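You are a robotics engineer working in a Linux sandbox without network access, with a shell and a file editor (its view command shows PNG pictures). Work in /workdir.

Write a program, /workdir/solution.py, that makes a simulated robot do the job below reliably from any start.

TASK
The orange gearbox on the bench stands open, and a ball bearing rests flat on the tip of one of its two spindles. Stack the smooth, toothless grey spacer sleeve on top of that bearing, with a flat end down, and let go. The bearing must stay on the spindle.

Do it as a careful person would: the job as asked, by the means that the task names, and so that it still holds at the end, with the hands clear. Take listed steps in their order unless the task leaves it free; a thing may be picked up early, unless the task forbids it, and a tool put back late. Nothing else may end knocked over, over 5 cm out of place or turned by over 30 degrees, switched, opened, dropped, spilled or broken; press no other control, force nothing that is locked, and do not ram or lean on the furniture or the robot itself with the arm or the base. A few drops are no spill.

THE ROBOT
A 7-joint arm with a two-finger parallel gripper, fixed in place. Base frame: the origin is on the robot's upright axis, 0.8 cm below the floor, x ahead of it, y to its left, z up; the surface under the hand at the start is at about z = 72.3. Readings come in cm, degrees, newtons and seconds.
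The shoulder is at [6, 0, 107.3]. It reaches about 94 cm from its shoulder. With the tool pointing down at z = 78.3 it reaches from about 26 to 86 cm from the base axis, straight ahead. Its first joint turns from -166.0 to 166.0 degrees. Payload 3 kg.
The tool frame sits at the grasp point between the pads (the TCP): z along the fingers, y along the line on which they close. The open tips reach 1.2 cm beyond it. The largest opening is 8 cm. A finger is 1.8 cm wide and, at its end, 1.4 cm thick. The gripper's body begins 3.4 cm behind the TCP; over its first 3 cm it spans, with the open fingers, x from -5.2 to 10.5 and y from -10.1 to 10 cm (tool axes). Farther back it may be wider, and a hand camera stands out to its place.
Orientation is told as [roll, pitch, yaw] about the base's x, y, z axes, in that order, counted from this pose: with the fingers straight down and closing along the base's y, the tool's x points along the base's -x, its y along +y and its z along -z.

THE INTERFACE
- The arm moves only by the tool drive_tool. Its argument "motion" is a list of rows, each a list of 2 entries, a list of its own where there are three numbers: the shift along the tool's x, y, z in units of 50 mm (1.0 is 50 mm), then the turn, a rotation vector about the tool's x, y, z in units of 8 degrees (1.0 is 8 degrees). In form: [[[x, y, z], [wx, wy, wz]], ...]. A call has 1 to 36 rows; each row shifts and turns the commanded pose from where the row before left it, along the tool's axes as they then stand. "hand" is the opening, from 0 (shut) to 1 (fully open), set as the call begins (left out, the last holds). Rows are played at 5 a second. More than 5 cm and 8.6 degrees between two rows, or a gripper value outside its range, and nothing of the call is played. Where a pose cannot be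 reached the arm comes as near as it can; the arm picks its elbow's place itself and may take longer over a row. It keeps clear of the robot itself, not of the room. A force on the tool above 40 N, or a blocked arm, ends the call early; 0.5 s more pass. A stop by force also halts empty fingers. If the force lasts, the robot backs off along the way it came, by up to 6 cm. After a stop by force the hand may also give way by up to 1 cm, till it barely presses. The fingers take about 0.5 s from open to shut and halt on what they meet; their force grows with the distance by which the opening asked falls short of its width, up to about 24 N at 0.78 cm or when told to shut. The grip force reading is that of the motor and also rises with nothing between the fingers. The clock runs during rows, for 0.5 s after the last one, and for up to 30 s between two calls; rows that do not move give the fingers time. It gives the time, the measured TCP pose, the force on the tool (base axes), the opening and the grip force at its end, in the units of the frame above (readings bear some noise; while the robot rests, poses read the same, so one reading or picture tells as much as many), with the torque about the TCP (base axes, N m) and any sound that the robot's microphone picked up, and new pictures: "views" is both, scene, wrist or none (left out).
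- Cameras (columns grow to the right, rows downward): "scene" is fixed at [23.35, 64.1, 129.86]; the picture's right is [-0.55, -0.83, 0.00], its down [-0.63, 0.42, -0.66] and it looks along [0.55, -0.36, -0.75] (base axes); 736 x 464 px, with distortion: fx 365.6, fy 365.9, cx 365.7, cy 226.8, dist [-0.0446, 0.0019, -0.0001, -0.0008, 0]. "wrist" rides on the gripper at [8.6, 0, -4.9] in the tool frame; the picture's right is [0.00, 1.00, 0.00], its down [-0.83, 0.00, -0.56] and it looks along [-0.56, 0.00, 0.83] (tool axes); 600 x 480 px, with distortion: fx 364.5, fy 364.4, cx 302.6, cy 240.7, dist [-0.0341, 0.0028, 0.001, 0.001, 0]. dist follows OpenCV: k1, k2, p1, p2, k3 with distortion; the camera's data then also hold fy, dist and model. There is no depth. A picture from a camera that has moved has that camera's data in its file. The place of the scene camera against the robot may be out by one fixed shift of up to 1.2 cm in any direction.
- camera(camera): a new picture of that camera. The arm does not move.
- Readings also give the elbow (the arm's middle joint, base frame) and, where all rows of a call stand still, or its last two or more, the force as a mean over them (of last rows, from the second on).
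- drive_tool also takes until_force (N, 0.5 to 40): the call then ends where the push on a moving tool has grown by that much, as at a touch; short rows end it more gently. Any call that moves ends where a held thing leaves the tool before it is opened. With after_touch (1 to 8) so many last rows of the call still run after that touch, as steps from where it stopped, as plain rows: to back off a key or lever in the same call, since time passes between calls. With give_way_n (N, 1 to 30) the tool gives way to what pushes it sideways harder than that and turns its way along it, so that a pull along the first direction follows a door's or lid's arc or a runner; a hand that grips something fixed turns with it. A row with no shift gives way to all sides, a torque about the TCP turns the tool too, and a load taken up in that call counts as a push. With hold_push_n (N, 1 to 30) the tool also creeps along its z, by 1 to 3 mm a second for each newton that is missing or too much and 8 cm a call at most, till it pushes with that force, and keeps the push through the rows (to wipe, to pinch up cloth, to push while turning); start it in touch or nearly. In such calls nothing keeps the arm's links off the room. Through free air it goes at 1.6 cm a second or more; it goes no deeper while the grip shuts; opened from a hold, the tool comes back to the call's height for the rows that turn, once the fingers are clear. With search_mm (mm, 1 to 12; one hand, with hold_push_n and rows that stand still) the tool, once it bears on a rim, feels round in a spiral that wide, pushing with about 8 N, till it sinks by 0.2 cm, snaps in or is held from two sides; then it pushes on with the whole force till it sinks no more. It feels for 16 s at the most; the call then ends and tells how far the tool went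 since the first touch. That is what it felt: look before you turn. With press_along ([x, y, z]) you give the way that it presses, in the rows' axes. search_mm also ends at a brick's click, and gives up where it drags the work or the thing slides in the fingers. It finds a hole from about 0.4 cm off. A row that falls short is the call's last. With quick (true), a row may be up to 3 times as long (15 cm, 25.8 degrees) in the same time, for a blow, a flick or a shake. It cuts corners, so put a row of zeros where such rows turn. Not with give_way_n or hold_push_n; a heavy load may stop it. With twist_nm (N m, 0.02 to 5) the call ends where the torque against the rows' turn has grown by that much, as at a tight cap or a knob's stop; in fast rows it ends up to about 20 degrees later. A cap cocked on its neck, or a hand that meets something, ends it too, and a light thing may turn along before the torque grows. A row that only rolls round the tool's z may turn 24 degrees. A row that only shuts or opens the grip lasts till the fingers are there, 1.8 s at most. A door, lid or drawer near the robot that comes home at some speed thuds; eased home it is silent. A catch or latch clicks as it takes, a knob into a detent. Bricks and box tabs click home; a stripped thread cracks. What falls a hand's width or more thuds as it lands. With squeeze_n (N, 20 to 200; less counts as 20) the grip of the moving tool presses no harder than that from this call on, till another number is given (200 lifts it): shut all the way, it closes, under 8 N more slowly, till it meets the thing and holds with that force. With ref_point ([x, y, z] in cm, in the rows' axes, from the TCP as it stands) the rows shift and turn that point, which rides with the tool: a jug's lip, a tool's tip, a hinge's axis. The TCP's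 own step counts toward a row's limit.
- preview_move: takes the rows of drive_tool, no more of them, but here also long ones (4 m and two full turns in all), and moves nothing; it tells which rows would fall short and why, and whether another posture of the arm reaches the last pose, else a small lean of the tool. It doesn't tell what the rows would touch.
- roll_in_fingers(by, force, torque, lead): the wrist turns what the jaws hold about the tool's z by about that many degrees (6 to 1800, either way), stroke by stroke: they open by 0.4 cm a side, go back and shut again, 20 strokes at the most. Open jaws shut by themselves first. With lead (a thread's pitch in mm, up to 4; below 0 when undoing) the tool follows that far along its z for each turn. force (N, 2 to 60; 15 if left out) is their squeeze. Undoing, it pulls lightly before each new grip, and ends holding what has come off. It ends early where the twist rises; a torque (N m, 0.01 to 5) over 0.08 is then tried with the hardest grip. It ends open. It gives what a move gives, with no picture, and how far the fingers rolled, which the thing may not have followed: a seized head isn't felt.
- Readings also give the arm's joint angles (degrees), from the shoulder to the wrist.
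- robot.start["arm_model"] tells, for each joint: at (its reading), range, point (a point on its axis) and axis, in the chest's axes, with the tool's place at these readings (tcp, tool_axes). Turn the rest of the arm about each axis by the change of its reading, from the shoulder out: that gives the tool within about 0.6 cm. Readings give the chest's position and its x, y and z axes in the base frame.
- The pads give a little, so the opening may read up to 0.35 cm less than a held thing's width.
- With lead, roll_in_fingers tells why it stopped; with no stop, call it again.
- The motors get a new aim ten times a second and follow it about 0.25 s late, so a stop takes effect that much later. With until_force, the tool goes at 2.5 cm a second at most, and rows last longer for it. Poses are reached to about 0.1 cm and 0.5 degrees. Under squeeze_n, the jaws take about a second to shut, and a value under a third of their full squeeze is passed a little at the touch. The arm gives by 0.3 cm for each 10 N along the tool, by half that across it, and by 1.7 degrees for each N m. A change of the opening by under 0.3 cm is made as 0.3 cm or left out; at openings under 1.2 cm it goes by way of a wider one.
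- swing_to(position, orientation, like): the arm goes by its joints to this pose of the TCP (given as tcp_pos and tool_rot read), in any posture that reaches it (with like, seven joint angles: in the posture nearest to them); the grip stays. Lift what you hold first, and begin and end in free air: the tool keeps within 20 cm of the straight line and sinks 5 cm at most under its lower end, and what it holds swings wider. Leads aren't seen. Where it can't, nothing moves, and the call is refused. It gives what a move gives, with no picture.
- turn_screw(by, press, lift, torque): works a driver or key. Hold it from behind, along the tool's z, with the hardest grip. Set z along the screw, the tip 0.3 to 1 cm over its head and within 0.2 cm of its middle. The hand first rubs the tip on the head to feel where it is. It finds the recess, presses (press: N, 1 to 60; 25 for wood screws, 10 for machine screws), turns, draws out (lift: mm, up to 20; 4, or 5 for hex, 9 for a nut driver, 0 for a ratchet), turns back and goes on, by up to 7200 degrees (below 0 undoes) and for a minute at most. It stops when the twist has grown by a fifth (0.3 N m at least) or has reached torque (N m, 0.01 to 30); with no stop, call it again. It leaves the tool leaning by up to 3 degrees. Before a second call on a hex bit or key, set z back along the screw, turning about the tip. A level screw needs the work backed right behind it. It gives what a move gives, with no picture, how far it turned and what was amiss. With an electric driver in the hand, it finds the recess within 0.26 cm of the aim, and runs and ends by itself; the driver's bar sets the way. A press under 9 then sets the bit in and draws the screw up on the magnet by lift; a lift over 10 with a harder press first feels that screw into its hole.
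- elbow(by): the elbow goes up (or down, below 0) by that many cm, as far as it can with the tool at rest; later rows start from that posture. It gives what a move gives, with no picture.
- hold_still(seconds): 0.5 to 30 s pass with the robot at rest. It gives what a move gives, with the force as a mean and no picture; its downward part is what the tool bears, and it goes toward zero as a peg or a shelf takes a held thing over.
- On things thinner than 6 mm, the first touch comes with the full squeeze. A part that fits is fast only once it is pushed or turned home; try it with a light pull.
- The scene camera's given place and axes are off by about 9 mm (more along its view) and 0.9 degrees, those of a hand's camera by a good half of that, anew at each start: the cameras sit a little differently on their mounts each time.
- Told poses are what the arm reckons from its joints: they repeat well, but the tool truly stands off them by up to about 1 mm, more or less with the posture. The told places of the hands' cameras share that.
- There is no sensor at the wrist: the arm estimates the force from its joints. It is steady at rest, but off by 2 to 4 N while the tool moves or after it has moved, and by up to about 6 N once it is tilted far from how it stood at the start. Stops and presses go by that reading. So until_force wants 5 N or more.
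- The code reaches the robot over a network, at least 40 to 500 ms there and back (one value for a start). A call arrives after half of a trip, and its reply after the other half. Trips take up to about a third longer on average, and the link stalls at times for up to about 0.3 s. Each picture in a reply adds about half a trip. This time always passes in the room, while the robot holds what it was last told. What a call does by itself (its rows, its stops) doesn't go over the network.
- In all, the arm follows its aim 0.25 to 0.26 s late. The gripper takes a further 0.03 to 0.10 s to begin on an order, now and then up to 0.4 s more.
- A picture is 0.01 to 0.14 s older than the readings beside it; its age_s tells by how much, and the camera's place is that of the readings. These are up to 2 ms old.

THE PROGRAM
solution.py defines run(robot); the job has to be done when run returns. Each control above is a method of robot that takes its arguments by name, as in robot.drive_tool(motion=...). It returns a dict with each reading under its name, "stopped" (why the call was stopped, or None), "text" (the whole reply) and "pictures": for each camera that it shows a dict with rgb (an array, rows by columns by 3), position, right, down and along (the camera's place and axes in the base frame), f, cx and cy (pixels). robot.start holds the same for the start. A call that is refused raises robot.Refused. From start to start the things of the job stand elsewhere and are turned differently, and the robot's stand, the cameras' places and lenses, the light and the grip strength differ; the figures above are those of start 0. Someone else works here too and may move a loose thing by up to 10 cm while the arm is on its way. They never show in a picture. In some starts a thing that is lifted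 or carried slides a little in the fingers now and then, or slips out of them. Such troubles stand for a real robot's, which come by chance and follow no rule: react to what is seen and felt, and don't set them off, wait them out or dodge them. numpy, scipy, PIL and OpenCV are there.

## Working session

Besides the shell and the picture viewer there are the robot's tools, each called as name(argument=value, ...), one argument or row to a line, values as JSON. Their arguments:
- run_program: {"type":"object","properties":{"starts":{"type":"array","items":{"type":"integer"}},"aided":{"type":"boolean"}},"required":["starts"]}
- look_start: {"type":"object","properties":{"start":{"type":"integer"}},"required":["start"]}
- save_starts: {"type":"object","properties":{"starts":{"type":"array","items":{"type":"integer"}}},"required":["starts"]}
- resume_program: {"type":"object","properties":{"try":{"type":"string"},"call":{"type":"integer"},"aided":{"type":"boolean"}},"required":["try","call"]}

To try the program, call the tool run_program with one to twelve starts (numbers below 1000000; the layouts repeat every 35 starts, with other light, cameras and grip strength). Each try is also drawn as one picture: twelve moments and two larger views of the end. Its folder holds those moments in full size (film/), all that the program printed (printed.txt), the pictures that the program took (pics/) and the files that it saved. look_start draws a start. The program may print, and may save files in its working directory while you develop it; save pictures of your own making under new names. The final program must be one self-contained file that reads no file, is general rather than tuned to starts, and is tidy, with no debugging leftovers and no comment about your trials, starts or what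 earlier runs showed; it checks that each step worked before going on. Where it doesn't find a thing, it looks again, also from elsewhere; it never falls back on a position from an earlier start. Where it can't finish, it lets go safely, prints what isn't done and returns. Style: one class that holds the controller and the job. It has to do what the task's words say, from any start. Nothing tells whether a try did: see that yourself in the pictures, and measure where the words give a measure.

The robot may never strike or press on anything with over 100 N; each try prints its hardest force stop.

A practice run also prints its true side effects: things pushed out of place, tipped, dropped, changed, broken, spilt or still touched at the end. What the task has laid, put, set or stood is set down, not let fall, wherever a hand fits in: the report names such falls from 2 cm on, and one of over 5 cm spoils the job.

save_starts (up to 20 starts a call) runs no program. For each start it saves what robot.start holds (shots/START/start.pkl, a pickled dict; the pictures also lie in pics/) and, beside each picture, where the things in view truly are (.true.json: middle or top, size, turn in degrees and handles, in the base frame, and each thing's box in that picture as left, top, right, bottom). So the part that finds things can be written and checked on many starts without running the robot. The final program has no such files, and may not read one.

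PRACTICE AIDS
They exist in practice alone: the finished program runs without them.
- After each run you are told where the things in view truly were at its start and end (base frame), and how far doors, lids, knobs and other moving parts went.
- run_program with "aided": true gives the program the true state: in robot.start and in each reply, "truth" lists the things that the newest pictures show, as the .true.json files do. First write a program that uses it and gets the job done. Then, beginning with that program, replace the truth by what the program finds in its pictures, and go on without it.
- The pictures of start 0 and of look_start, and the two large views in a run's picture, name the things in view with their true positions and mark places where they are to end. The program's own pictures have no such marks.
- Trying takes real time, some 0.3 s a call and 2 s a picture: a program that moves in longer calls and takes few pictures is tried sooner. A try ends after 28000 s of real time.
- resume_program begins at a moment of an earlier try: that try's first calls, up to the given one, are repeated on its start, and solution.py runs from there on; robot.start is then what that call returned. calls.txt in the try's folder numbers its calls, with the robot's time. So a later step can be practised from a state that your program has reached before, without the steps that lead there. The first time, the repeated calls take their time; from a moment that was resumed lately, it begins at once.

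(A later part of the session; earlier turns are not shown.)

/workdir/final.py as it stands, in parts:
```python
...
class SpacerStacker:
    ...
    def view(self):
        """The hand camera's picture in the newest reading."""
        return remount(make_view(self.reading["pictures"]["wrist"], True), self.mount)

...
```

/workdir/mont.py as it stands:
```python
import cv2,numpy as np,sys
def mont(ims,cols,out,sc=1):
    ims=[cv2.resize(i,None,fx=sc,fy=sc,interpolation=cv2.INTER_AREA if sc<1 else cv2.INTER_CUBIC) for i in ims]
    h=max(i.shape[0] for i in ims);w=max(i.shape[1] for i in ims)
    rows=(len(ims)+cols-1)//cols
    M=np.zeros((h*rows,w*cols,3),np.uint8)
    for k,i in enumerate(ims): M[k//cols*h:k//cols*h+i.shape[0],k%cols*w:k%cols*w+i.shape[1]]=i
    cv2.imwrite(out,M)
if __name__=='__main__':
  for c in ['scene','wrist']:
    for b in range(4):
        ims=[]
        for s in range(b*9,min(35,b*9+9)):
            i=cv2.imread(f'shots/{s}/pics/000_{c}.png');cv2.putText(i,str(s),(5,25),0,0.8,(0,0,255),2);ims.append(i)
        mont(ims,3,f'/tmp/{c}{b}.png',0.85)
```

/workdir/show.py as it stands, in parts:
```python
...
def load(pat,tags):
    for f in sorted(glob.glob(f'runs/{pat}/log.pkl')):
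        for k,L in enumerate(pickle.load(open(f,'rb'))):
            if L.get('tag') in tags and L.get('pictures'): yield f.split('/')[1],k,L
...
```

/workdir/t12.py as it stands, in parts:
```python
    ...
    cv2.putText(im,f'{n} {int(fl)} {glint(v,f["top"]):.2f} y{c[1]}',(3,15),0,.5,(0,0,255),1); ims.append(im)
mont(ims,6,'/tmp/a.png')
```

run_program(
  starts=[21,22,27],
  aided=true,
)

```text
start 21: the program ran to its end; ended at 421 s after 147 calls; force stops 0; side effects: none; picture: runs/019_start21/film.png
truly, at the start (base frame, cm): twenty-two millimetre bearing spacer middle [36.2, 50.5, 73.0], turned 2.0 degrees; ball bearing middle [70.0, 36.4, 78.7], turned -179.0 degrees; new spur gear middle [49.1, 33.5, 72.9], turned -179.0 degrees; twenty-four-tooth timing pulley middle [50.2, 23.5, 72.9], turned -179.0 degrees; shaft coupling middle [50.4, 14.5, 73.9], turned -179.0 degrees; reducer pinion middle [50.8, 51.5, 73.2], turned -179.0 degrees; parts tray middle [50.8, 51.5, 73.2], turned -89.0 degrees
truly, at the end (base frame, cm): twenty-two millimetre bearing spacer middle [70.0, 36.4, 80.5], turned 112.0 degrees; ball bearing middle [70.0, 36.4, 78.7], turned -179.0 degrees; new spur gear middle [49.1, 33.5, 72.9], turned -179.0 degrees; click wrench setting dial middle [76.3, 55.1, 93.6], turned to 0.0 degrees (shut 0.0, open 120.0); click wrench middle [75.2, 56.9, 95.3], turned to -0.0 degrees (shut 0.0, open 32.0); reducer pinion middle [50.8, 51.5, 73.2], turned -179.0 degrees; twenty-four-tooth timing pulley middle [50.2, 23.5, 72.9], turned -179.0 degrees; parts tray middle [50.8, 51.5, 73.2], turned -89.0 degrees; shaft coupling middle [50.4, 14.5, 73.9], turned -179.0 degrees; reducer cover middle [89.0,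 38.5, 73.7], turned -89.0 degrees; thumb screw middle [90.8, 54.2, 73.2], turned 177.0 degrees; sockets drawer middle [34.7, 34.3, 60.3], slid to 0.0 (shut 0.0, open 33.6); wiping cloth middle [88.5, 15.1, 72.0], its own corners [[82.1, 23.5, 72.0], [80.2, 9.5, 71.9], [94.5, 6.9, 72.0], [96.5, 21.4, 72.2]], 100% lying open
truly, parts that move: belt pluck button slides from 0 (shut) to 4 (open) mm: -0 at the start, -0 to -0 on the way, -0 at the end; click wrench setting dial turns from 0 (shut) to 120 (open) degrees: 0 at the start, 0 to 0 on the way, 0 at the end; click wrench turns from 0 (shut) to 32 (open) degrees: -0 at the start, -0 to -0 on the way, -0 at the end; sockets drawer slides from 0 (shut) to 336 (open) mm: 0 at the start, 0 to 0 on the way, 0 at the end; fingers drawer slides from 0 (shut) to 336 (open) mm: 0 at the start, 0 to 0 on the way, 0 at the end

start 22: the program ran to its end; ended at 419 s after 110 calls; force stops 0; side effects: spacer tipped; picture: runs/019_start22/film.png
truly, at the start (base frame, cm): twenty-two millimetre bearing spacer middle [33.1, 22.0, 73.1], turned 40.0 degrees; ball bearing middle [70.8, 34.3, 78.8], turned -175.0 degrees; shaft coupling middle [53.1, 5.5, 74.0], turned -175.0 degrees; twenty-four-tooth timing pulley middle [52.4, 14.5, 73.0], turned -175.0 degrees; new spur gear middle [50.6, 24.4, 73.0], turned -175.0 degrees
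truly, at the end (base frame, cm): twenty-two millimetre bearing spacer middle [36.3, 32.5, 74.1], turned 35.0 degrees; ball bearing middle [70.8, 34.3, 78.8], turned -175.0 degrees; encoder battery middle [56.2, -33.0, 74.5], turned -78.0 degrees; encoder battery middle [56.6, -38.3, 74.5], turned -97.0 degrees
truly, parts that move: belt pluck button slides from 0 (shut) to 4 (open) mm: -0 at the start, -0 to -0 on the way, -0 at the end; click wrench setting dial turns from 0 (shut) to 120 (open) degrees: 0 at the start, 0 to 0 on the way, 0 at the end; click wrench turns from 0 (shut) to 32 (open) degrees: -0 at the start, -0 to -0 on the way, -0 at the end; sockets drawer slides from 0 (shut) to 336 (open) mm: 0 at the start, 0 to 0 on the way, 0 at the end; fingers drawer slides from 0 (shut) to 336 (open) mm: 0 at the start, 0 to 0 on the way, 0 at the end

start 27: the program ran to its end; ended at 305 s after 109 calls; force stops 0; side effects: none; picture: runs/019_start27/film.png
truly, at the start (base frame, cm): twenty-two millimetre bearing spacer middle [29.0, 35.4, 72.9], turned 151.0 degrees; ball bearing middle [69.7, 34.5, 78.6], turned -178.0 degrees; reducer pinion middle [40.2, 31.4, 73.1], turned -178.0 degrees; parts tray middle [40.2, 31.4, 73.0], turned -88.0 degrees; new spur gear middle [38.8, 13.3, 72.8], turned -178.0 degrees; twenty-four-tooth timing pulley middle [40.1, 3.3, 72.8], turned -178.0 degrees; click wrench setting dial middle [75.6, 53.3, 93.4], turned to 0.0 degrees (shut 0.0, open 120.0); click wrench middle [74.6, 55.1, 95.1], turned to -0.0 degrees (shut 0.0, open 32.0); shaft coupling middle [40.4, -5.6, 73.8], turned -178.0 degrees
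truly, at the end (base frame, cm): twenty-two millimetre bearing spacer middle [69.8, 34.5, 80.4], turned -71.0 degrees; ball bearing middle [69.7, 34.5, 78.6], turned -178.0 degrees; click wrench setting dial middle [75.6, 53.3, 93.4], turned to 0.0 degrees (shut 0.0, open 120.0); click wrench middle [74.6, 55.1, 95.1], turned to -0.0 degrees (shut 0.0, open 32.0); reducer pinion middle [40.2, 31.4, 73.1], turned -178.0 degrees; parts tray middle [40.2, 31.4, 73.0], turned -88.0 degrees; new spur gear middle [38.8, 13.3, 72.8], turned -178.0 degrees; reducer cover middle [88.7, 36.9, 73.5], turned -88.0 degrees; thumb screw middle [90.2, 52.6, 73.0], turned 178.0 degrees; sockets drawer middle [34.5, 31.8, 60.2], slid to 0.0 (shut 0.0, open 33.6); twenty-four-tooth timing pulley middle [40.1, 3.3, 72.8], turned -178.0 degrees; wiping cloth middle [88.5, 13.5, 71.9], its own corners [[82.0, 21.8, 71.9], [80.4, 7.8, 71.8], [94.7, 5.4, 71.9], [96.5, 19.9, 72.0]], 100% lying open
truly, parts that move: click wrench setting dial turns from 0 (shut) to 120 (open) degrees: 0 at the start, 0 to 0 on the way, 0 at the end; click wrench turns from 0 (shut) to 32 (open) degrees: -0 at the start, -0 to -0 on the way, -0 at the end; belt pluck button slides from 0 (shut) to 4 (open) mm: -0 at the start, -0 to -0 on the way, -0 at the end; sockets drawer slides from 0 (shut) to 336 (open) mm: 0 at the start, 0 to 0 on the way, 0 at the end; fingers drawer slides from 0 (shut) to 336 (open) mm: 0 at the start, 0 to 0 on the way, 0 at the end
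```

```bash
cd /workdir && for d in runs/019*; do echo $d; grep "GLINT\|^[A-Z]\|SHORT\|swing\|untangle" $d/printed.txt | cut -c1-90; done
```

```text
runs/019_start21
    GLINT 0.71 [0.07, 0.03, 0.12, 0]
The spacer has to be set upright first; trying again.
The spacer has to be set upright first; trying again.
    GLINT 0.00 [0.07, 0.01, 0.12, 180]
The spacer has to be set upright first; trying again.
    GLINT 0.02 [0.04, -0.02, 0.1, 180]
The spacer has to be set upright first; trying again.
261.8 untangle/move 14 [23.35, 40.53, 111.98] [0.2, 22.0, 66.7] F [-1.37, -0.42, -0.5] gap
265.6 fly_to/untangle 0 [23.23, 40.48, 111.94] [0.1, 22.2, 67.0] F [-0.8, -0.4, -0.8] gap 
The spacer has to be set upright first; trying again.
    GLINT 0.94 [-0.01, -0.03, 0.13, 0]
The spacer has slipped out of the fingers; trying again.
    GLINT 0.93 [0.01, -0.02, 0.1, 0]
The spacer has slipped out of the fingers; trying again.
    GLINT 0.93 [0.02, -0.04, 0.15, 0]
Done: the spacer stands on the bearing, and the hand is clear.
runs/019_start22
    GLINT 1.06 [-0.05, -0.02, 0.06, 0]
The spacer has to be set upright first; trying again.
    GLINT 1.02 [-0.06, 0.03, 0.05, 0]
The spacer has to be set upright first; trying again.
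117.8 untangle/move 13 [34.26, 33.65, 111.9] [-0.1, 21.7, 49.8] F [-0.35, -0.19, 0.7] gap 
122.5 fly_to/untangle 0 [34.31, 33.67, 111.94] [0.2, 22.1, 49.8] F [0.2, 0.1, 1.1] gap 5.6
The spacer has to be set upright first; trying again.
    GLINT 0.09 [-0.11, 0.05, 0.01, 180]
The spacer has to be set upright first; trying again.
238.0 untangle/move 18 [36.11, 32.14, 111.98] [0.3, 22.0, 47.3] F [-0.49, 0.06, -0.49] gap
242.2 fly_to/untangle 0 [36.03, 32.19, 111.94] [-0.2, 22.2, 46.8] F [0.7, -1.5, -0.7] gap 
Not done: the spacer is not stacked on the bearing, because it was not found within reach.
runs/019_start27
    GLINT 0.88 [-0.09, -0.02, 0.02, 0]
The spacer has to be set upright first; trying again.
The spacer has slipped out of the fingers; trying again.
The spacer is no longer where it was; trying again.
    GLINT 0.01 [-0.15, -0.02, 0.09, 0]
The spacer has to be set upright first; trying again.
The spacer has slipped out of the fingers; trying again.
    GLINT 0.89 [-0.02, -0.08, 0.01, 0]
The spacer has slipped out of the fingers; trying again.
    GLINT 0.93 [-0.02, 0.04, -0.02, 0]
The spacer has slipped out of the fingers; trying again.
    GLINT 0.95 [-0.08, 0.03, -0.01, 0]
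The spacer has slipped out of the fingers; trying again.
    GLINT 0.90 [-0.1, -0.01, 0.01, 0]
The spacer has slipped out of the fingers; trying again.
    GLINT 0.97 [-0.11, 0.01, -0.03, 0]
Done: the spacer stands on the bearing, and the hand is clear.
```

```bash
cd /workdir && cat > pics.py <<'E'
import sys,pickle
from final import *
from mont import mont
def pics(run,t0,t1,n=99,scale=1):
    L=pickle.load(open(f'runs/{run}/log.pkl','rb')); o=[]
    for k,l in enumerate(L):
        if t0<=l['clock']<=t1 and 'wrist' in (l.get('pictures') or {}):
            im=np.ascontiguousarray(np.asarray(l['pictures']['wrist']['rgb'])[...,::-1]).astype(np.uint8); im=cv2.resize(im,None,fx=scale,fy=scale,interpolation=cv2.INTER_AREA); cv2.putText(im,f"{run} {k} {l['clock']}",(3,15),0,.5,(0,0,255),1); o.append(im)
    return o[:n]
if __name__=='__main__': mont(pics(sys.argv[1],float(sys.argv[2]),float(sys.argv[3]),int(sys.argv[4]),.8),3,'/tmp/a.png')
E
sed -n '/GLINT 0.09/,$p' runs/019_start22/printed.txt | grep -B1 "fit.*find" | cut -c1-140 | head -n 24; grep -B2 "GLINT 0.01" runs/019_start27/printed.txt | cut -c1-130
python3 - <<'E'
from pics import *
import re
t=float(re.findall(r'\n([\d.]+) [^\n]*\n[^\n]*\n    GLINT 0.01',open('runs/019_start27/printed.txt').read())[0])
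mont(pics('019_start22',222,300,5,.8)+pics('019_start27',t-.1,t+.1,1,.8),3,'/tmp/a.png')
E
```

```text
268.9 fly_to/move 4 [34.93, 48.96, 90.85] [-0.4, 67.7, 94.7] F [-1.39, 0.26, 3.23] gap 7.96  
    fit pick_spacer/find_spacer spacer sup 0.85 moved [ 0.05 -0.37 -0.49] lean [ 32.1 -18.8] ERR [-1.23, 1.42, -0.46, 92]
105.5 fly_to/move 10 [21.67, 37.3, 76.95] [-0.1, 30.1, -13.1] F [-0.12, 1.3, 1.91] gap 5.61  
    fit pick_spacer/refit spacer sup 0.80 moved [-0.04  0.03 -0.04] lean [0. 0.] ERR [-0.15, -0.02, 0.09, 0]
    GLINT 0.01 [-0.15, -0.02, 0.09, 0]
```

View /tmp/a.png

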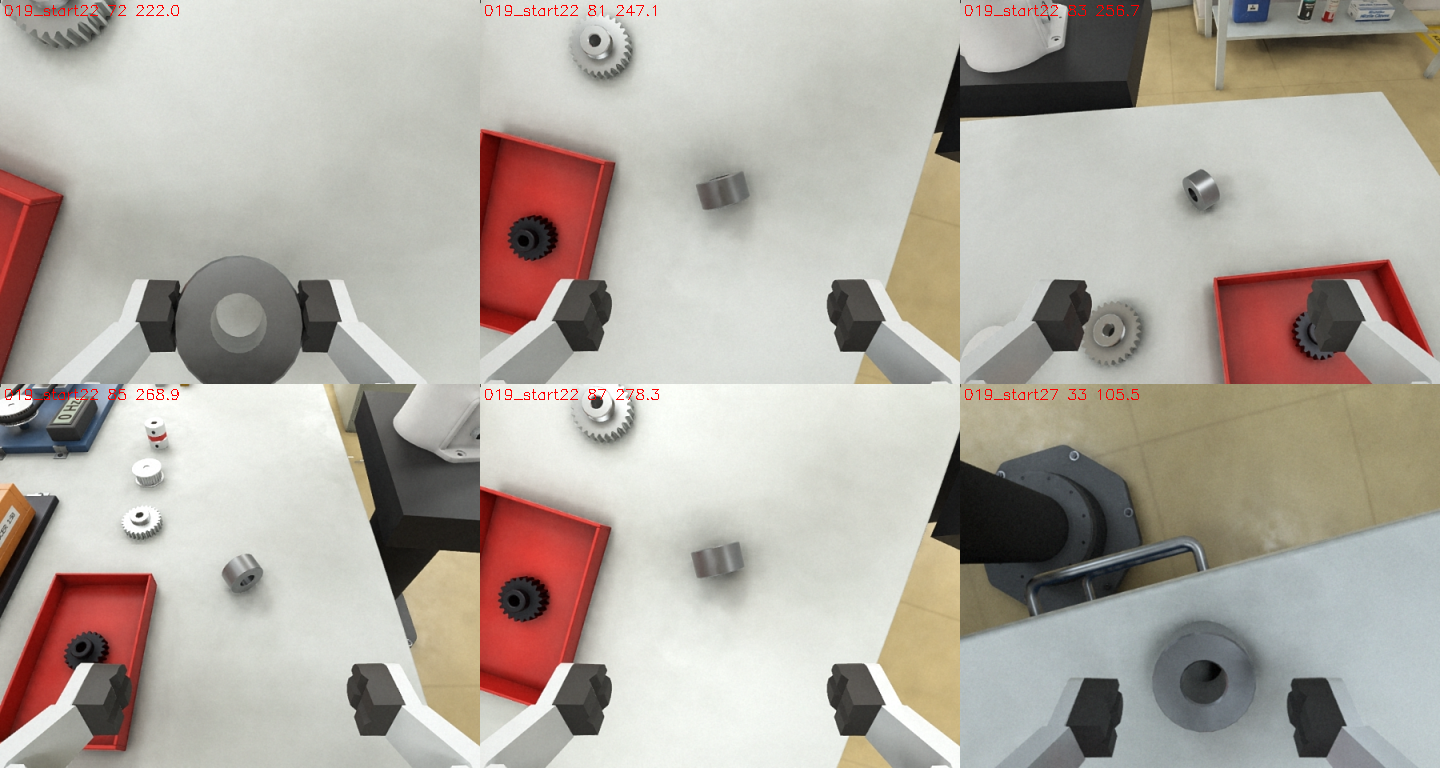

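```bash
cd /workdir && cat src/a_vision.py
```

```text
"""Stack the spacer sleeve on the bearing that balances on a gearbox spindle.

Lengths are in cm and angles in degrees, in the robot's base frame. A tool pose
is [x, y, z, roll, pitch, yaw]. The hand's turn is its yaw counted from the
arm's direction: at 0 the camera is on the robot's side, at 180 on the far side.
"""
from types import SimpleNamespace

import cv2
import numpy as np
from scipy import ndimage
from scipy.linalg import block_diag
from scipy.optimize import least_squares
from scipy.sparse import coo_matrix
from scipy.sparse.csgraph import dijkstra
from scipy.spatial.transform import Rotation

UP = np.array([0.0, 0.0, 1.0])

# The robot.
SHOULDER = np.array([6.0, 0.0, 107.3])
NOMINAL_BENCH = 72.0    # only aims the first looks; the height is then measured
GRIP_TILT = 30.0        # gives the reach to the gearbox, with the camera looking down
TIPPING_TILTS = 48, -24  # gripped and set down at these, the spacer comes to lie on its side
GRIP_HEIGHT = 1.95      # TCP over the spacer's foot, which the fingertips then just clear
AJAR = 0.7              # an opening that just clears the spacer
FINGER_POINTS = np.array([(x, side * y, z) for x in (-0.9, 0.0, 0.9) for side in (-1, 1)
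                          for y in (3.0, 3.7, 4.4) for z in (1.2, 0.0, -1.2)])
BODY_POINTS = np.array([(x, y, -3.4) for x in np.linspace(-5.2, 10.5, 16) for y in range(-10, 11)])

# The parts. A rim is (radius, depth under the top face, kind, weight of the
# brightness step, weight of the orange-to-grey step).
SPACER_R, SPACER_H, SPACER_BORE = 2.1, 2.2, 0.9
BEARING_R, BEARING_H, BEARING_BORE = 2.4, 1.4, 0.95
BEARING_HEIGHT, WALL_HEIGHT = 7.5, 6.0      # tops of the bearing and the gearbox, over its foot
SPACER_ON_BENCH = [(2.09, 0.08, "top", 1.0, 1.0), (2.01, 0.0, "top", 1.0, 0.0),
                   (0.87, 0.08, "top", 1.0, 1.0), (0.95, 0.0, "top", 1.0, 0.0),
                   (2.09, 2.12, "foot", 1.0, 1.0), (0.87, 2.12, "bore foot", 1.0, 1.0)]
SPACER_AT_GEARBOX = [(2.09, 0.08, "top", 0.2, 1.0), (0.87, 0.08, "top", 0.2, 1.0),
                     (2.09, 2.12, "foot", 1.0, 1.0), (0.87, 2.12, "bore foot", 1.0, 1.0)]
BEARING = [(2.34, 0.06, "top", 0.2, 1.0), (2.0, 0.0, "top", 1.0, 1.0),
           (1.35, 0.0, "top", 1.0, 1.0), (1.0, 0.06, "top", 0.2, 1.0)]

# The job.
MAP_STEP = 0.25         # cell size of the maps of bare bench
CLEAR_REACH = 62.0      # so far from the shoulder, the hand is short of the tall fixtures
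CARRY_HEIGHT = 6.0      # TCP over the bench on the way to the gearbox
HOVER_HEIGHT = 3.7      # TCP over the bearing before the spacer is lowered
TOPPLING_OFFSET = 0.3   # the stack falls if the spacer is set down so far off the spindle
TOPPLING_LEAN = 2.5     # or so far from level
GUARD = 12.0            # newtons at which a move near other things is stopped
MOST_PICKS = 20
MOST_TURNOVERS = 3


# ------------------------------------------------------------------ geometry

def unit(degrees):
    """Level unit vector(s) for the given direction(s)."""
    a = np.radians(degrees)
    return np.stack([np.cos(a), np.sin(a), np.zeros_like(a)], axis=-1)


def direction(vector):
    return np.degrees(np.arctan2(vector[1], vector[0]))


def normed(v):
    return v / np.maximum(np.linalg.norm(v, axis=-1, keepdims=True), 1e-9)


def at_height(place, z):
    """A point or a pose, moved to the height z."""
    return np.r_[place[:2], z, place[3:]]


def raised(place, by):
    return at_height(place, place[2] + by)


def apart(a, b):
    """Level distance between points or poses."""
    return np.linalg.norm(a[..., :2] - b[..., :2], axis=-1)


def azimuth(place):
    return direction(place[:3] - SHOULDER)


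def pose_at(point, turn, tilt=GRIP_TILT):
    return np.r_[point, 0.0, tilt, azimuth(point) + turn]


def face_axes(normal):
    """Two unit vectors that span the face with the given normal."""
    return np.eye(3)[:2] - np.outer(normal[:2], normal + UP) / (1 + normal[2])


def rotation(pose):
    return Rotation.from_euler("xyz", pose[3:], degrees=True)


def tool_axes(pose):
    return rotation(pose).as_matrix() * [-1.0, 1.0, -1.0]


def to_polar(pose):
    """[distance from the shoulder, azimuth, z, roll, pitch, turn] of a pose."""
    turn = (pose[5] - azimuth(pose) + 135) % 360 - 135
    return np.r_[apart(pose, SHOULDER), azimuth(pose), pose[2:5], turn]


def from_polar(polar):
    return np.r_[(SHOULDER + polar[0] * unit(polar[1]))[:2], polar[2:5], polar[5] + polar[1]]


def drawn_in(pose, reach):
    """The pose, brought within that distance of the shoulder."""
    polar = to_polar(pose)
    return from_polar(np.r_[min(polar[0], reach), polar[1:]])


def rows_through(pose, goals, step):
    """drive_tool rows that lead round the robot from a pose through the goals."""
    rows = []
    for goal in goals:
        start, end = to_polar(pose), to_polar(goal)
        out, swing, up, roll, pitch, turn = end - start
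        way = np.linalg.norm([out, np.radians(swing) * max(start[0], end[0]), up])
        count = np.ceil(max(1, way / step, np.linalg.norm([roll, pitch, turn + swing]) / 7))
        for polar in np.linspace(start, end, int(count) + 1)[1:]:
            following, axes = from_polar(polar), tool_axes(pose)
            twist = Rotation.from_matrix(axes.T @ tool_axes(following)).as_rotvec(degrees=True)
            rows.append([((following - pose)[:3] @ axes / 5).tolist(), (twist / 8).tolist()])
            pose = following
    return rows


def turn_range(place):
    """The least, the easiest and the greatest turn of the tilted hand, low over a place."""
    distance = apart(place, SHOULDER)
    return (np.interp(distance, [54, 63, 73, 80], [-80, 10, 100, 170]),
            np.interp(distance, [34, 46, 60, 68], [10, 70, 70, 180]),
            np.interp(distance, [30, 40, 59, 68], [50, 100, 100, 200]))


def eased(pose):
    """The pose with less outward tilt, so that the wrist cannot flip over while it turns."""
    tilt = np.interp(to_polar(pose)[5], [50, 100], [GRIP_TILT, 8])
    return np.r_[pose[:4], min(pose[4], tilt), pose[5]]


# ------------------------------------------------------------------- cameras

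def make_view(picture, on_hand):
    axes = np.array([picture[k] for k in ("right", "down", "along")], float).T
    place = np.array(picture["position"], float)
    return SimpleNamespace(
        rgb=np.asarray(picture["rgb"], np.float32), on_hand=on_hand,
        told_axes=axes, told_place=place, axes=axes, place=place,
        focal=np.array([picture["f"], picture.get("fy", picture["f"])]),
        middle=np.array([picture["cx"], picture["cy"]]),
        dist=np.array(picture.get("dist", np.zeros(5)), float))


def remount(view, mount):
    """Correct a hand camera's told pose by the shift and turn on its mount."""
    view.place = view.told_place + view.told_axes @ mount[:3]
    view.axes = view.told_axes @ Rotation.from_rotvec(mount[3:]).as_matrix()
    return view


def in_camera(view, points):
    return (points - view.place) @ view.axes


def project(view, points):
    q = in_camera(view, points)
    x, y = (np.clip(q[..., i] / np.maximum(q[..., 2], 1e-3), -1.5, 1.5) for i in (0, 1))
    k1, k2, p1, p2, k3 = view.dist
    r2 = x * x + y * y
    gain = 1 + r2 * (k1 + r2 * (k2 + r2 * k3))
    bent = np.stack([x * gain + 2 * p1 * x * y + p2 * (r2 + 2 * x * x),
                     y * gain + 2 * p2 * x * y + p1 * (r2 + 2 * y * y)], axis=-1)
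    return bent * view.focal + view.middle


def in_picture(view, px, margin=2):
    size = np.array(view.rgb.shape[1::-1])
    return np.all((px > margin) & (px < size - 1 - margin), axis=-1)


def behind_fingers(view, points):
    """Where the open fingers may stand in the hand camera's way."""
    q = in_camera(view, points)
    return view.on_hand & (q[..., 1] > 0.25 * q[..., 2]) & (abs(q[..., 0]) > 0.22 * q[..., 2])


def sample(image, px):
    return cv2.remap(image, px.astype(np.float32), None, cv2.INTER_LINEAR,
                     borderMode=cv2.BORDER_REPLICATE)


def slopes(image, blur):
    """Change per pixel along the columns and along the rows."""
    soft = cv2.GaussianBlur(image, (0, 0), blur)
    return cv2.Scharr(soft, -1, 1, 0) / 32, cv2.Scharr(soft, -1, 0, 1) / 32


def tones(rgb):
    """Brightness and warmth (orange against grey) as two channels."""
    return np.dstack([rgb @ np.float32([0.3, 0.59, 0.11]), rgb[..., 0] - rgb[..., 2]])


def lightness(rgb):
    return np.log(rgb.mean(axis=-1) + 25)


def saturation(rgb):
    return np.ptp(rgb, axis=-1) / (rgb.max(axis=-1) + 10)


def orange(rgb):
    hue = (rgb[..., 1] - rgb[..., 2]) / np.maximum(rgb[..., 0] - rgb[..., 2], 1)
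    return np.clip((saturation(rgb) - 0.3) / 0.25, 0, 1) * (hue > 0.2) * (hue < 0.68)


def solve_mount(sightings):
    """The hand camera's mount error and the place of the one point it has sighted.

    A sighting is a view and that point in the view's own axes.
    """
    def misfit(x):
        errors = [x[:6] / [0.3, 0.3, 0.8, 0.008, 0.008, 0.008], [x[9] / 0.005]]
        for view, seen in sightings:
            miss = in_camera(remount(view, x[:6]), x[6:9]) - seen * (1 + x[9])
            sight, distance = normed(seen), np.linalg.norm(seen)
            errors.append((miss - sight * (miss @ sight)) / (0.015 + 0.0012 * distance))
            errors.append([miss @ sight / (0.02 + 0.0004 * distance ** 2)])
        return np.concatenate(errors)

    view, seen = sightings[-1]
    x = least_squares(misfit, np.r_[np.zeros(6), view.place + view.axes @ seen, 0.0]).x
    return x[:6], x[6:9]


# --------------------------------------------------------------- rim fitting

def rim_points(state, rims, angles):
    """Points on the rims, and their outward directions.

    state: the middle of the top face, then its normal.
    """
    normal = normed(state[3:])
    out = np.dstack([np.cos(angles), np.sin(angles)]) @ face_axes(normal)
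    points = np.concatenate([state[:3] + rim[0] * out - rim[1] * normal for rim in rims])
    return points, np.concatenate([out] * len(rims))


def rim_profiles(view, gradients, state, spread, rims, offsets, hidden):
    """Edge strength across each visible arc, and how the arcs move with the state."""
    arcs, each = 20, 7
    angles = np.arange(arcs * each).reshape(arcs, each) * 2 * np.pi / (arcs * each)
    points, out = rim_points(state, rims, angles)
    px = project(view, points)
    along = normed(project(view, rim_points(state, rims, angles + 0.01)[0]) - px)
    across = along[..., ::-1] * [1, -1]
    kind = np.repeat([rim[2] for rim in rims], arcs)[:, None]
    ray, offset = normed(view.place - points), points - state[:3]
    crossing = offset - ray * (offset @ state[3:] / np.maximum(ray @ state[3:], 1e-3))[..., None]
    seen = in_picture(view, px, 3)
    seen &= (kind != "foot") | ((out * ray).sum(-1) > 0.08)
    seen &= (kind != "bore foot") | (np.linalg.norm(crossing, axis=-1) < SPACER_BORE - 0.15)
    if hidden is not None:
        seen &= ~hidden(points)
    keep = seen.all(axis=1)
    moves = np.stack([((project(view, rim_points(state + 0.01 * way, rims, angles)[0]) - px)
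                       * across).sum(-1).mean(-1) / 0.01 for way in spread.T], axis=-1)
    probes = (px[:, :, None] + across[:, :, None] * offsets[:, None]).reshape(-1, len(offsets), 2)
    steps = sum(sample(g, probes).reshape(*px.shape[:2], -1, 2) * across[..., i, None, None]
                for i, g in enumerate(gradients)).mean(axis=1)
    weights = np.repeat([rim[3:] for rim in rims], arcs, axis=0)[:, None]
    return np.linalg.norm(steps * weights, axis=-1)[keep], moves[keep]


def vote_on_edges(strength, moves, offsets, change, width):
    """The step, found by a narrowing random search, that lays most arcs on edges."""
    rng = np.random.default_rng(0)
    votes = strength / (ndimage.maximum_filter1d(strength, 80, axis=1) + 1.5)
    best = np.zeros((1, 5))
    for size, blur, kept in ((1.0, 20, 150), (0.2, 12, 60), (0.08, 5, 20), (0.03, 2, 1)):
        tried = best[rng.integers(len(best), size=5000)] + rng.normal(0, width * size, (5000, 5))
        tried = np.vstack([best, tried])
        index = np.clip((tried @ moves.T - offsets[0]) * 10 + 0.5, 0, len(offsets) - 1).astype(int)
        score = ndimage.gaussian_filter1d(votes, blur, axis=1)[np.arange(len(votes)), index]
        best = tried[np.argsort(0.2 * ((change + tried) ** 2).sum(1) - score.sum(1))[:kept]]
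    return best[0]


def settle_on_edges(strength, moves, offsets, change):
    """The step that lays the arcs on their nearest edges, and the share that agree."""
    crest = strength >= ndimage.maximum_filter1d(strength, 15, axis=1)
    peak = np.argmax(crest * strength * np.exp(-0.5 * (offsets / 1.5) ** 2), axis=1)
    height = strength[np.arange(len(peak)), peak]
    cap = np.maximum(strength - 0.7 * height[:, None], 0) * (abs(offsets - offsets[peak, None]) < 1.5)
    shift = (cap * offsets).sum(axis=1) / (cap.sum(axis=1) + 1e-9)
    trust = height / (height + 2.0) / 0.4
    step = least_squares(lambda d: np.r_[(moves @ d - shift) * trust, change + d],
                         np.zeros(5), loss="cauchy", f_scale=1.5).x
    return step, np.mean((abs(moves @ step - shift) < 1.5) & (height > 1.0))


def fit_rims(view, rims, top, slack, normal=UP, lean_slack=0.0, hidden=None):
    """Fit a ring-shaped part to the edges in one picture.

    top and normal are where its top face is expected; slack is how far off it
    may be (across the line of sight, along it). The result's support is the
    share of the arcs in view that lie on an edge.
    """
    gradients = slopes(tones(view.rgb), 0.7)
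    guess = np.r_[top, normal]
    sight = normed(top - view.place)
    spread = block_diag(slack[0] * np.eye(3) + (slack[1] - slack[0]) * np.outer(sight, sight),
                        lean_slack * face_axes(normal).T)
    reach = 6 + 2 * slack[0] * view.focal[0] / np.linalg.norm(top - view.place)
    offsets = np.arange(-reach, reach, 0.1)
    change, support = np.zeros(5), 0.0
    for width in (1.0, 0.5, 0.0, 0.0):
        state = guess + spread @ change
        strength, moves = rim_profiles(view, gradients, state, spread, rims, offsets, hidden)
        if len(strength) < 8:
            break
        if width:
            step = vote_on_edges(strength, moves, offsets, change, width)
        else:
            step, support = settle_on_edges(strength, moves, offsets, change)
        change = change + step
    state = guess + spread @ change
    return SimpleNamespace(top=state[:3], normal=normed(state[3:]), support=support)


def spacer_is_at(view, top, normal, aside, beyond, hidden=None):
    """Whether the spacer's top face shows at a place, or at most so far aside or beyond."""
    fit = fit_rims(view, SPACER_AT_GEARBOX[:2], top, (0.2, 0.3), normal, hidden=hidden)
    sight, shift = normed(top - view.place), fit.top - top
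    return (fit.support > 0.6 and -0.5 < shift @ sight < beyond
            and np.linalg.norm(np.cross(shift, sight)) < aside)


def chamfer_glint(view, top):
    """How brightly the far side of the bore's chamfer shines. Only one end has this chamfer."""
    away = direction(top - view.place) + np.linspace(-60, 60, 41)
    points = top + unit(away)[:, None] * np.linspace(0.65, 1.15, 26)[:, None]
    light = ndimage.uniform_filter1d(lightness(sample(view.rgb, project(view, points))), 5, axis=0)
    beside = np.maximum(light[:, :4].mean(axis=1), light[:, -4:].mean(axis=1))
    return np.percentile(light[:, 7:19].max(axis=1) - beside, 70)


def spacer_middle(fit):
    return fit.top - fit.normal * SPACER_H / 2


def grip_point(fit):
    depth = SPACER_H / 2 * abs(fit.normal[2]) + SPACER_R * np.linalg.norm(fit.normal[:2])
    return raised(spacer_middle(fit), GRIP_HEIGHT - depth)


def lean(normal):
    """How far a face is from level."""
    return np.degrees(np.arctan2(np.linalg.norm(normal[:2]), normal[2]))


# ----------------------------------------------------------- maps from above

def level_grid(middle, half, step):
    """Points on a level square; x grows with the columns and y with the rows."""
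    ticks = np.arange(-round(half / step), round(half / step) + 1) * step
    x, y = np.meshgrid(ticks, ticks)
    return middle + np.dstack([x, y, np.zeros_like(x)])


def from_above(view, grid):
    """The picture laid onto a level grid, and where it shows that grid."""
    px = project(view, grid)
    return sample(view.rgb, px), in_picture(view, px) & ~behind_fingers(view, grid)


def ring_mean(image, inner, outer, step):
    radius = np.linalg.norm(level_grid(0, outer, step), axis=-1)
    kernel = ((radius >= inner) & (radius <= outer)).astype(np.float32)
    return cv2.filter2D(image.astype(np.float32), -1, kernel / kernel.sum())


def edge_field(gx, gy, faint):
    """Edge directions as doubled angles, fading out where the slope is faint."""
    return np.array([gx * gx - gy * gy, 2 * gx * gy]) / (gx * gx + gy * gy + faint ** 2)


def circle_cover(edges, radius, step):
    """How much of a circle around each cell runs along edges."""
    offset = level_grid(0, radius + 0.4, step)
    band = np.exp(-0.5 * ((np.linalg.norm(offset, axis=-1) - radius) / 0.08) ** 2)
    turn = 2 * np.arctan2(offset[..., 1], offset[..., 0])
    cover = sum(cv2.filter2D(part, -1, (band * wave(turn) / band.sum()).astype(np.float32))
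                for part, wave in zip(edges, (np.cos, np.sin)))
    return np.maximum(cover, 0)


def peaks(score, grid, step, reach):
    """(score, place) wherever a score has a clear peak within reach, best first."""
    top = (score >= ndimage.maximum_filter(score, int(4 / step))) & (score > 0.35)
    found = sorted(zip(score[top], grid[top]), key=lambda peak: -peak[0])
    return [peak for peak in found if 15 < apart(peak[1], SHOULDER) < reach]


def bearing_candidates(view, middle, half):
    """Places of rings of the bearing's size with orange around them."""
    step = 0.2
    grid = level_grid(middle, half, step)
    rgb, shown = from_above(view, grid)
    edges = edge_field(*slopes(np.log(rgb[..., 2] + 25), 0.6), 0.03)
    around = (ring_mean(orange(rgb) * shown, 2.7, 4.6, step)
              / (ring_mean(shown, 2.7, 4.6, step) + 0.05))
    score = (circle_cover(edges, BEARING_R, step) * circle_cover(edges, BEARING_BORE, step)
             * np.clip(2.5 * around - 0.8, 0, 1))
    return [place for _, place in peaks(score * shown, grid, step, 96)]


def spacer_candidates(view, bench, normal):
    """(score, place, normal) of plain grey faces with the spacer's rim and bore."""
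    step, along = 0.125, view.axes[:, 2]
    height = bench + SPACER_H * normal[2] + SPACER_R * np.linalg.norm(normal[:2])
    distance = (height - view.place[2]) / along[2]
    face = face_axes(normal)
    slanted = face - np.outer(face[:, 2] / along[2], along)
    grid = view.place + distance * along + level_grid(0, min(distance, 45), step)[..., :2] @ slanted
    px = project(view, grid)
    rgb = sample(view.rgb, px)
    light = lightness(rgb)
    gx, gy = slopes(light, 0.8)
    slope, edges = np.hypot(gx, gy), edge_field(gx, gy, 0.012)
    hollow = ring_mean(light, 1.15, 1.85, step) - ring_mean(light, 0.5, 0.8, step)
    rough = ring_mean(slope, 1.35, 1.65, step) / (ring_mean(slope, 0.75, 1.05, step) + 1e-3)
    score = (circle_cover(edges, SPACER_R, step) * circle_cover(edges, SPACER_BORE, step)
             * np.clip(0.3 + 2 * hollow, 0, 1) * np.clip(1.5 - 4 * rough, 0, 1)
             * np.clip(3 - 10 * ring_mean(saturation(rgb), 1.15, 1.85, step), 0, 1))
    return [(*peak, normal) for peak in peaks(score * in_picture(view, px, 5), grid, step, 86)]


def spot_spacer(view, bench):
    """The fit of the spacer in a view, be it flat, leaning or on its side, or None."""
    fits = [fit_rims(view, SPACER_ON_BENCH, place, (0.3, 0.5))
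            for _, place, _ in spacer_candidates(view, bench, UP)[:1]]
    if not fits or fits[0].support < 0.7:
        normals = [np.sin(tilt) * unit(toward) + np.cos(tilt) * UP
                   for tilt, count in zip(np.radians([22, 42, 62, 90]), (8, 12, 16, 24))
                   for toward in np.arange(count) * 360 / count]
        found = [candidate for normal in normals if -normal @ view.axes[:, 2] > 0.35
                 for candidate in spacer_candidates(view, bench, normal)]
        fits += [fit_rims(view, SPACER_ON_BENCH, place, (0.3, 0.5), normal, 0.15)
                 for _, place, normal in sorted(found, key=lambda peak: -peak[0])[:8]]
    return max((fit for fit in fits if fit.support > 0.55), key=lambda fit: fit.support, default=None)


def bare_bench(view, grid):
    """Which cells of a map show nothing but the plain bench top."""
    rgb, shown = from_above(view, grid)
    light = lightness(rgb)
    plain = shown & (np.hypot(*slopes(light, 0.7)) < 0.035) & (saturation(rgb) < 0.2)
    if not plain.any():
        return plain
    tint = cv2.GaussianBlur(np.log((rgb[..., 0] + 25) / (rgb[..., 2] + 25)), (0, 0), 1)
    plain &= abs(tint - np.median(tint[plain])) < 0.08
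    plain &= light > np.percentile(light[shown], 70) - 0.5
    disc = cv2.getStructuringElement(cv2.MORPH_ELLIPSE, (9, 9))
    patches, _ = ndimage.label(cv2.morphologyEx(np.uint8(plain), cv2.MORPH_OPEN, disc))
    return (patches > 0) & (np.bincount(patches.ravel())[patches] * MAP_STEP ** 2 > 25)


def lowest_cell(cost):
    return np.unravel_index(np.argmin(cost), cost.shape)


def cheapest_path(cost, start, end):
    """The cells (row, column) of the cheapest way across a map."""
    cells = np.arange(cost.size).reshape(cost.shape)
    steps = ((0, 1), (1, 0), (1, 1), (1, -1))
    here = np.tile(cells[1:-1, 1:-1].ravel(), len(steps))
    there = np.concatenate([np.roll(cells, step, (0, 1))[1:-1, 1:-1].ravel() for step in steps])
    length = np.repeat(np.linalg.norm(steps, axis=1), len(here) // len(steps))
    graph = coo_matrix((length * (cost.flat[here] + cost.flat[there]), (here, there)), (cost.size,) * 2)
    _, before = dijkstra(graph.tocsr(), False, cells[end], return_predecessors=True)
    path = [cells[start]]
    while before[path[-1]] >= 0:
        path.append(before[path[-1]])
    return np.unravel_index(path, cost.shape)
```

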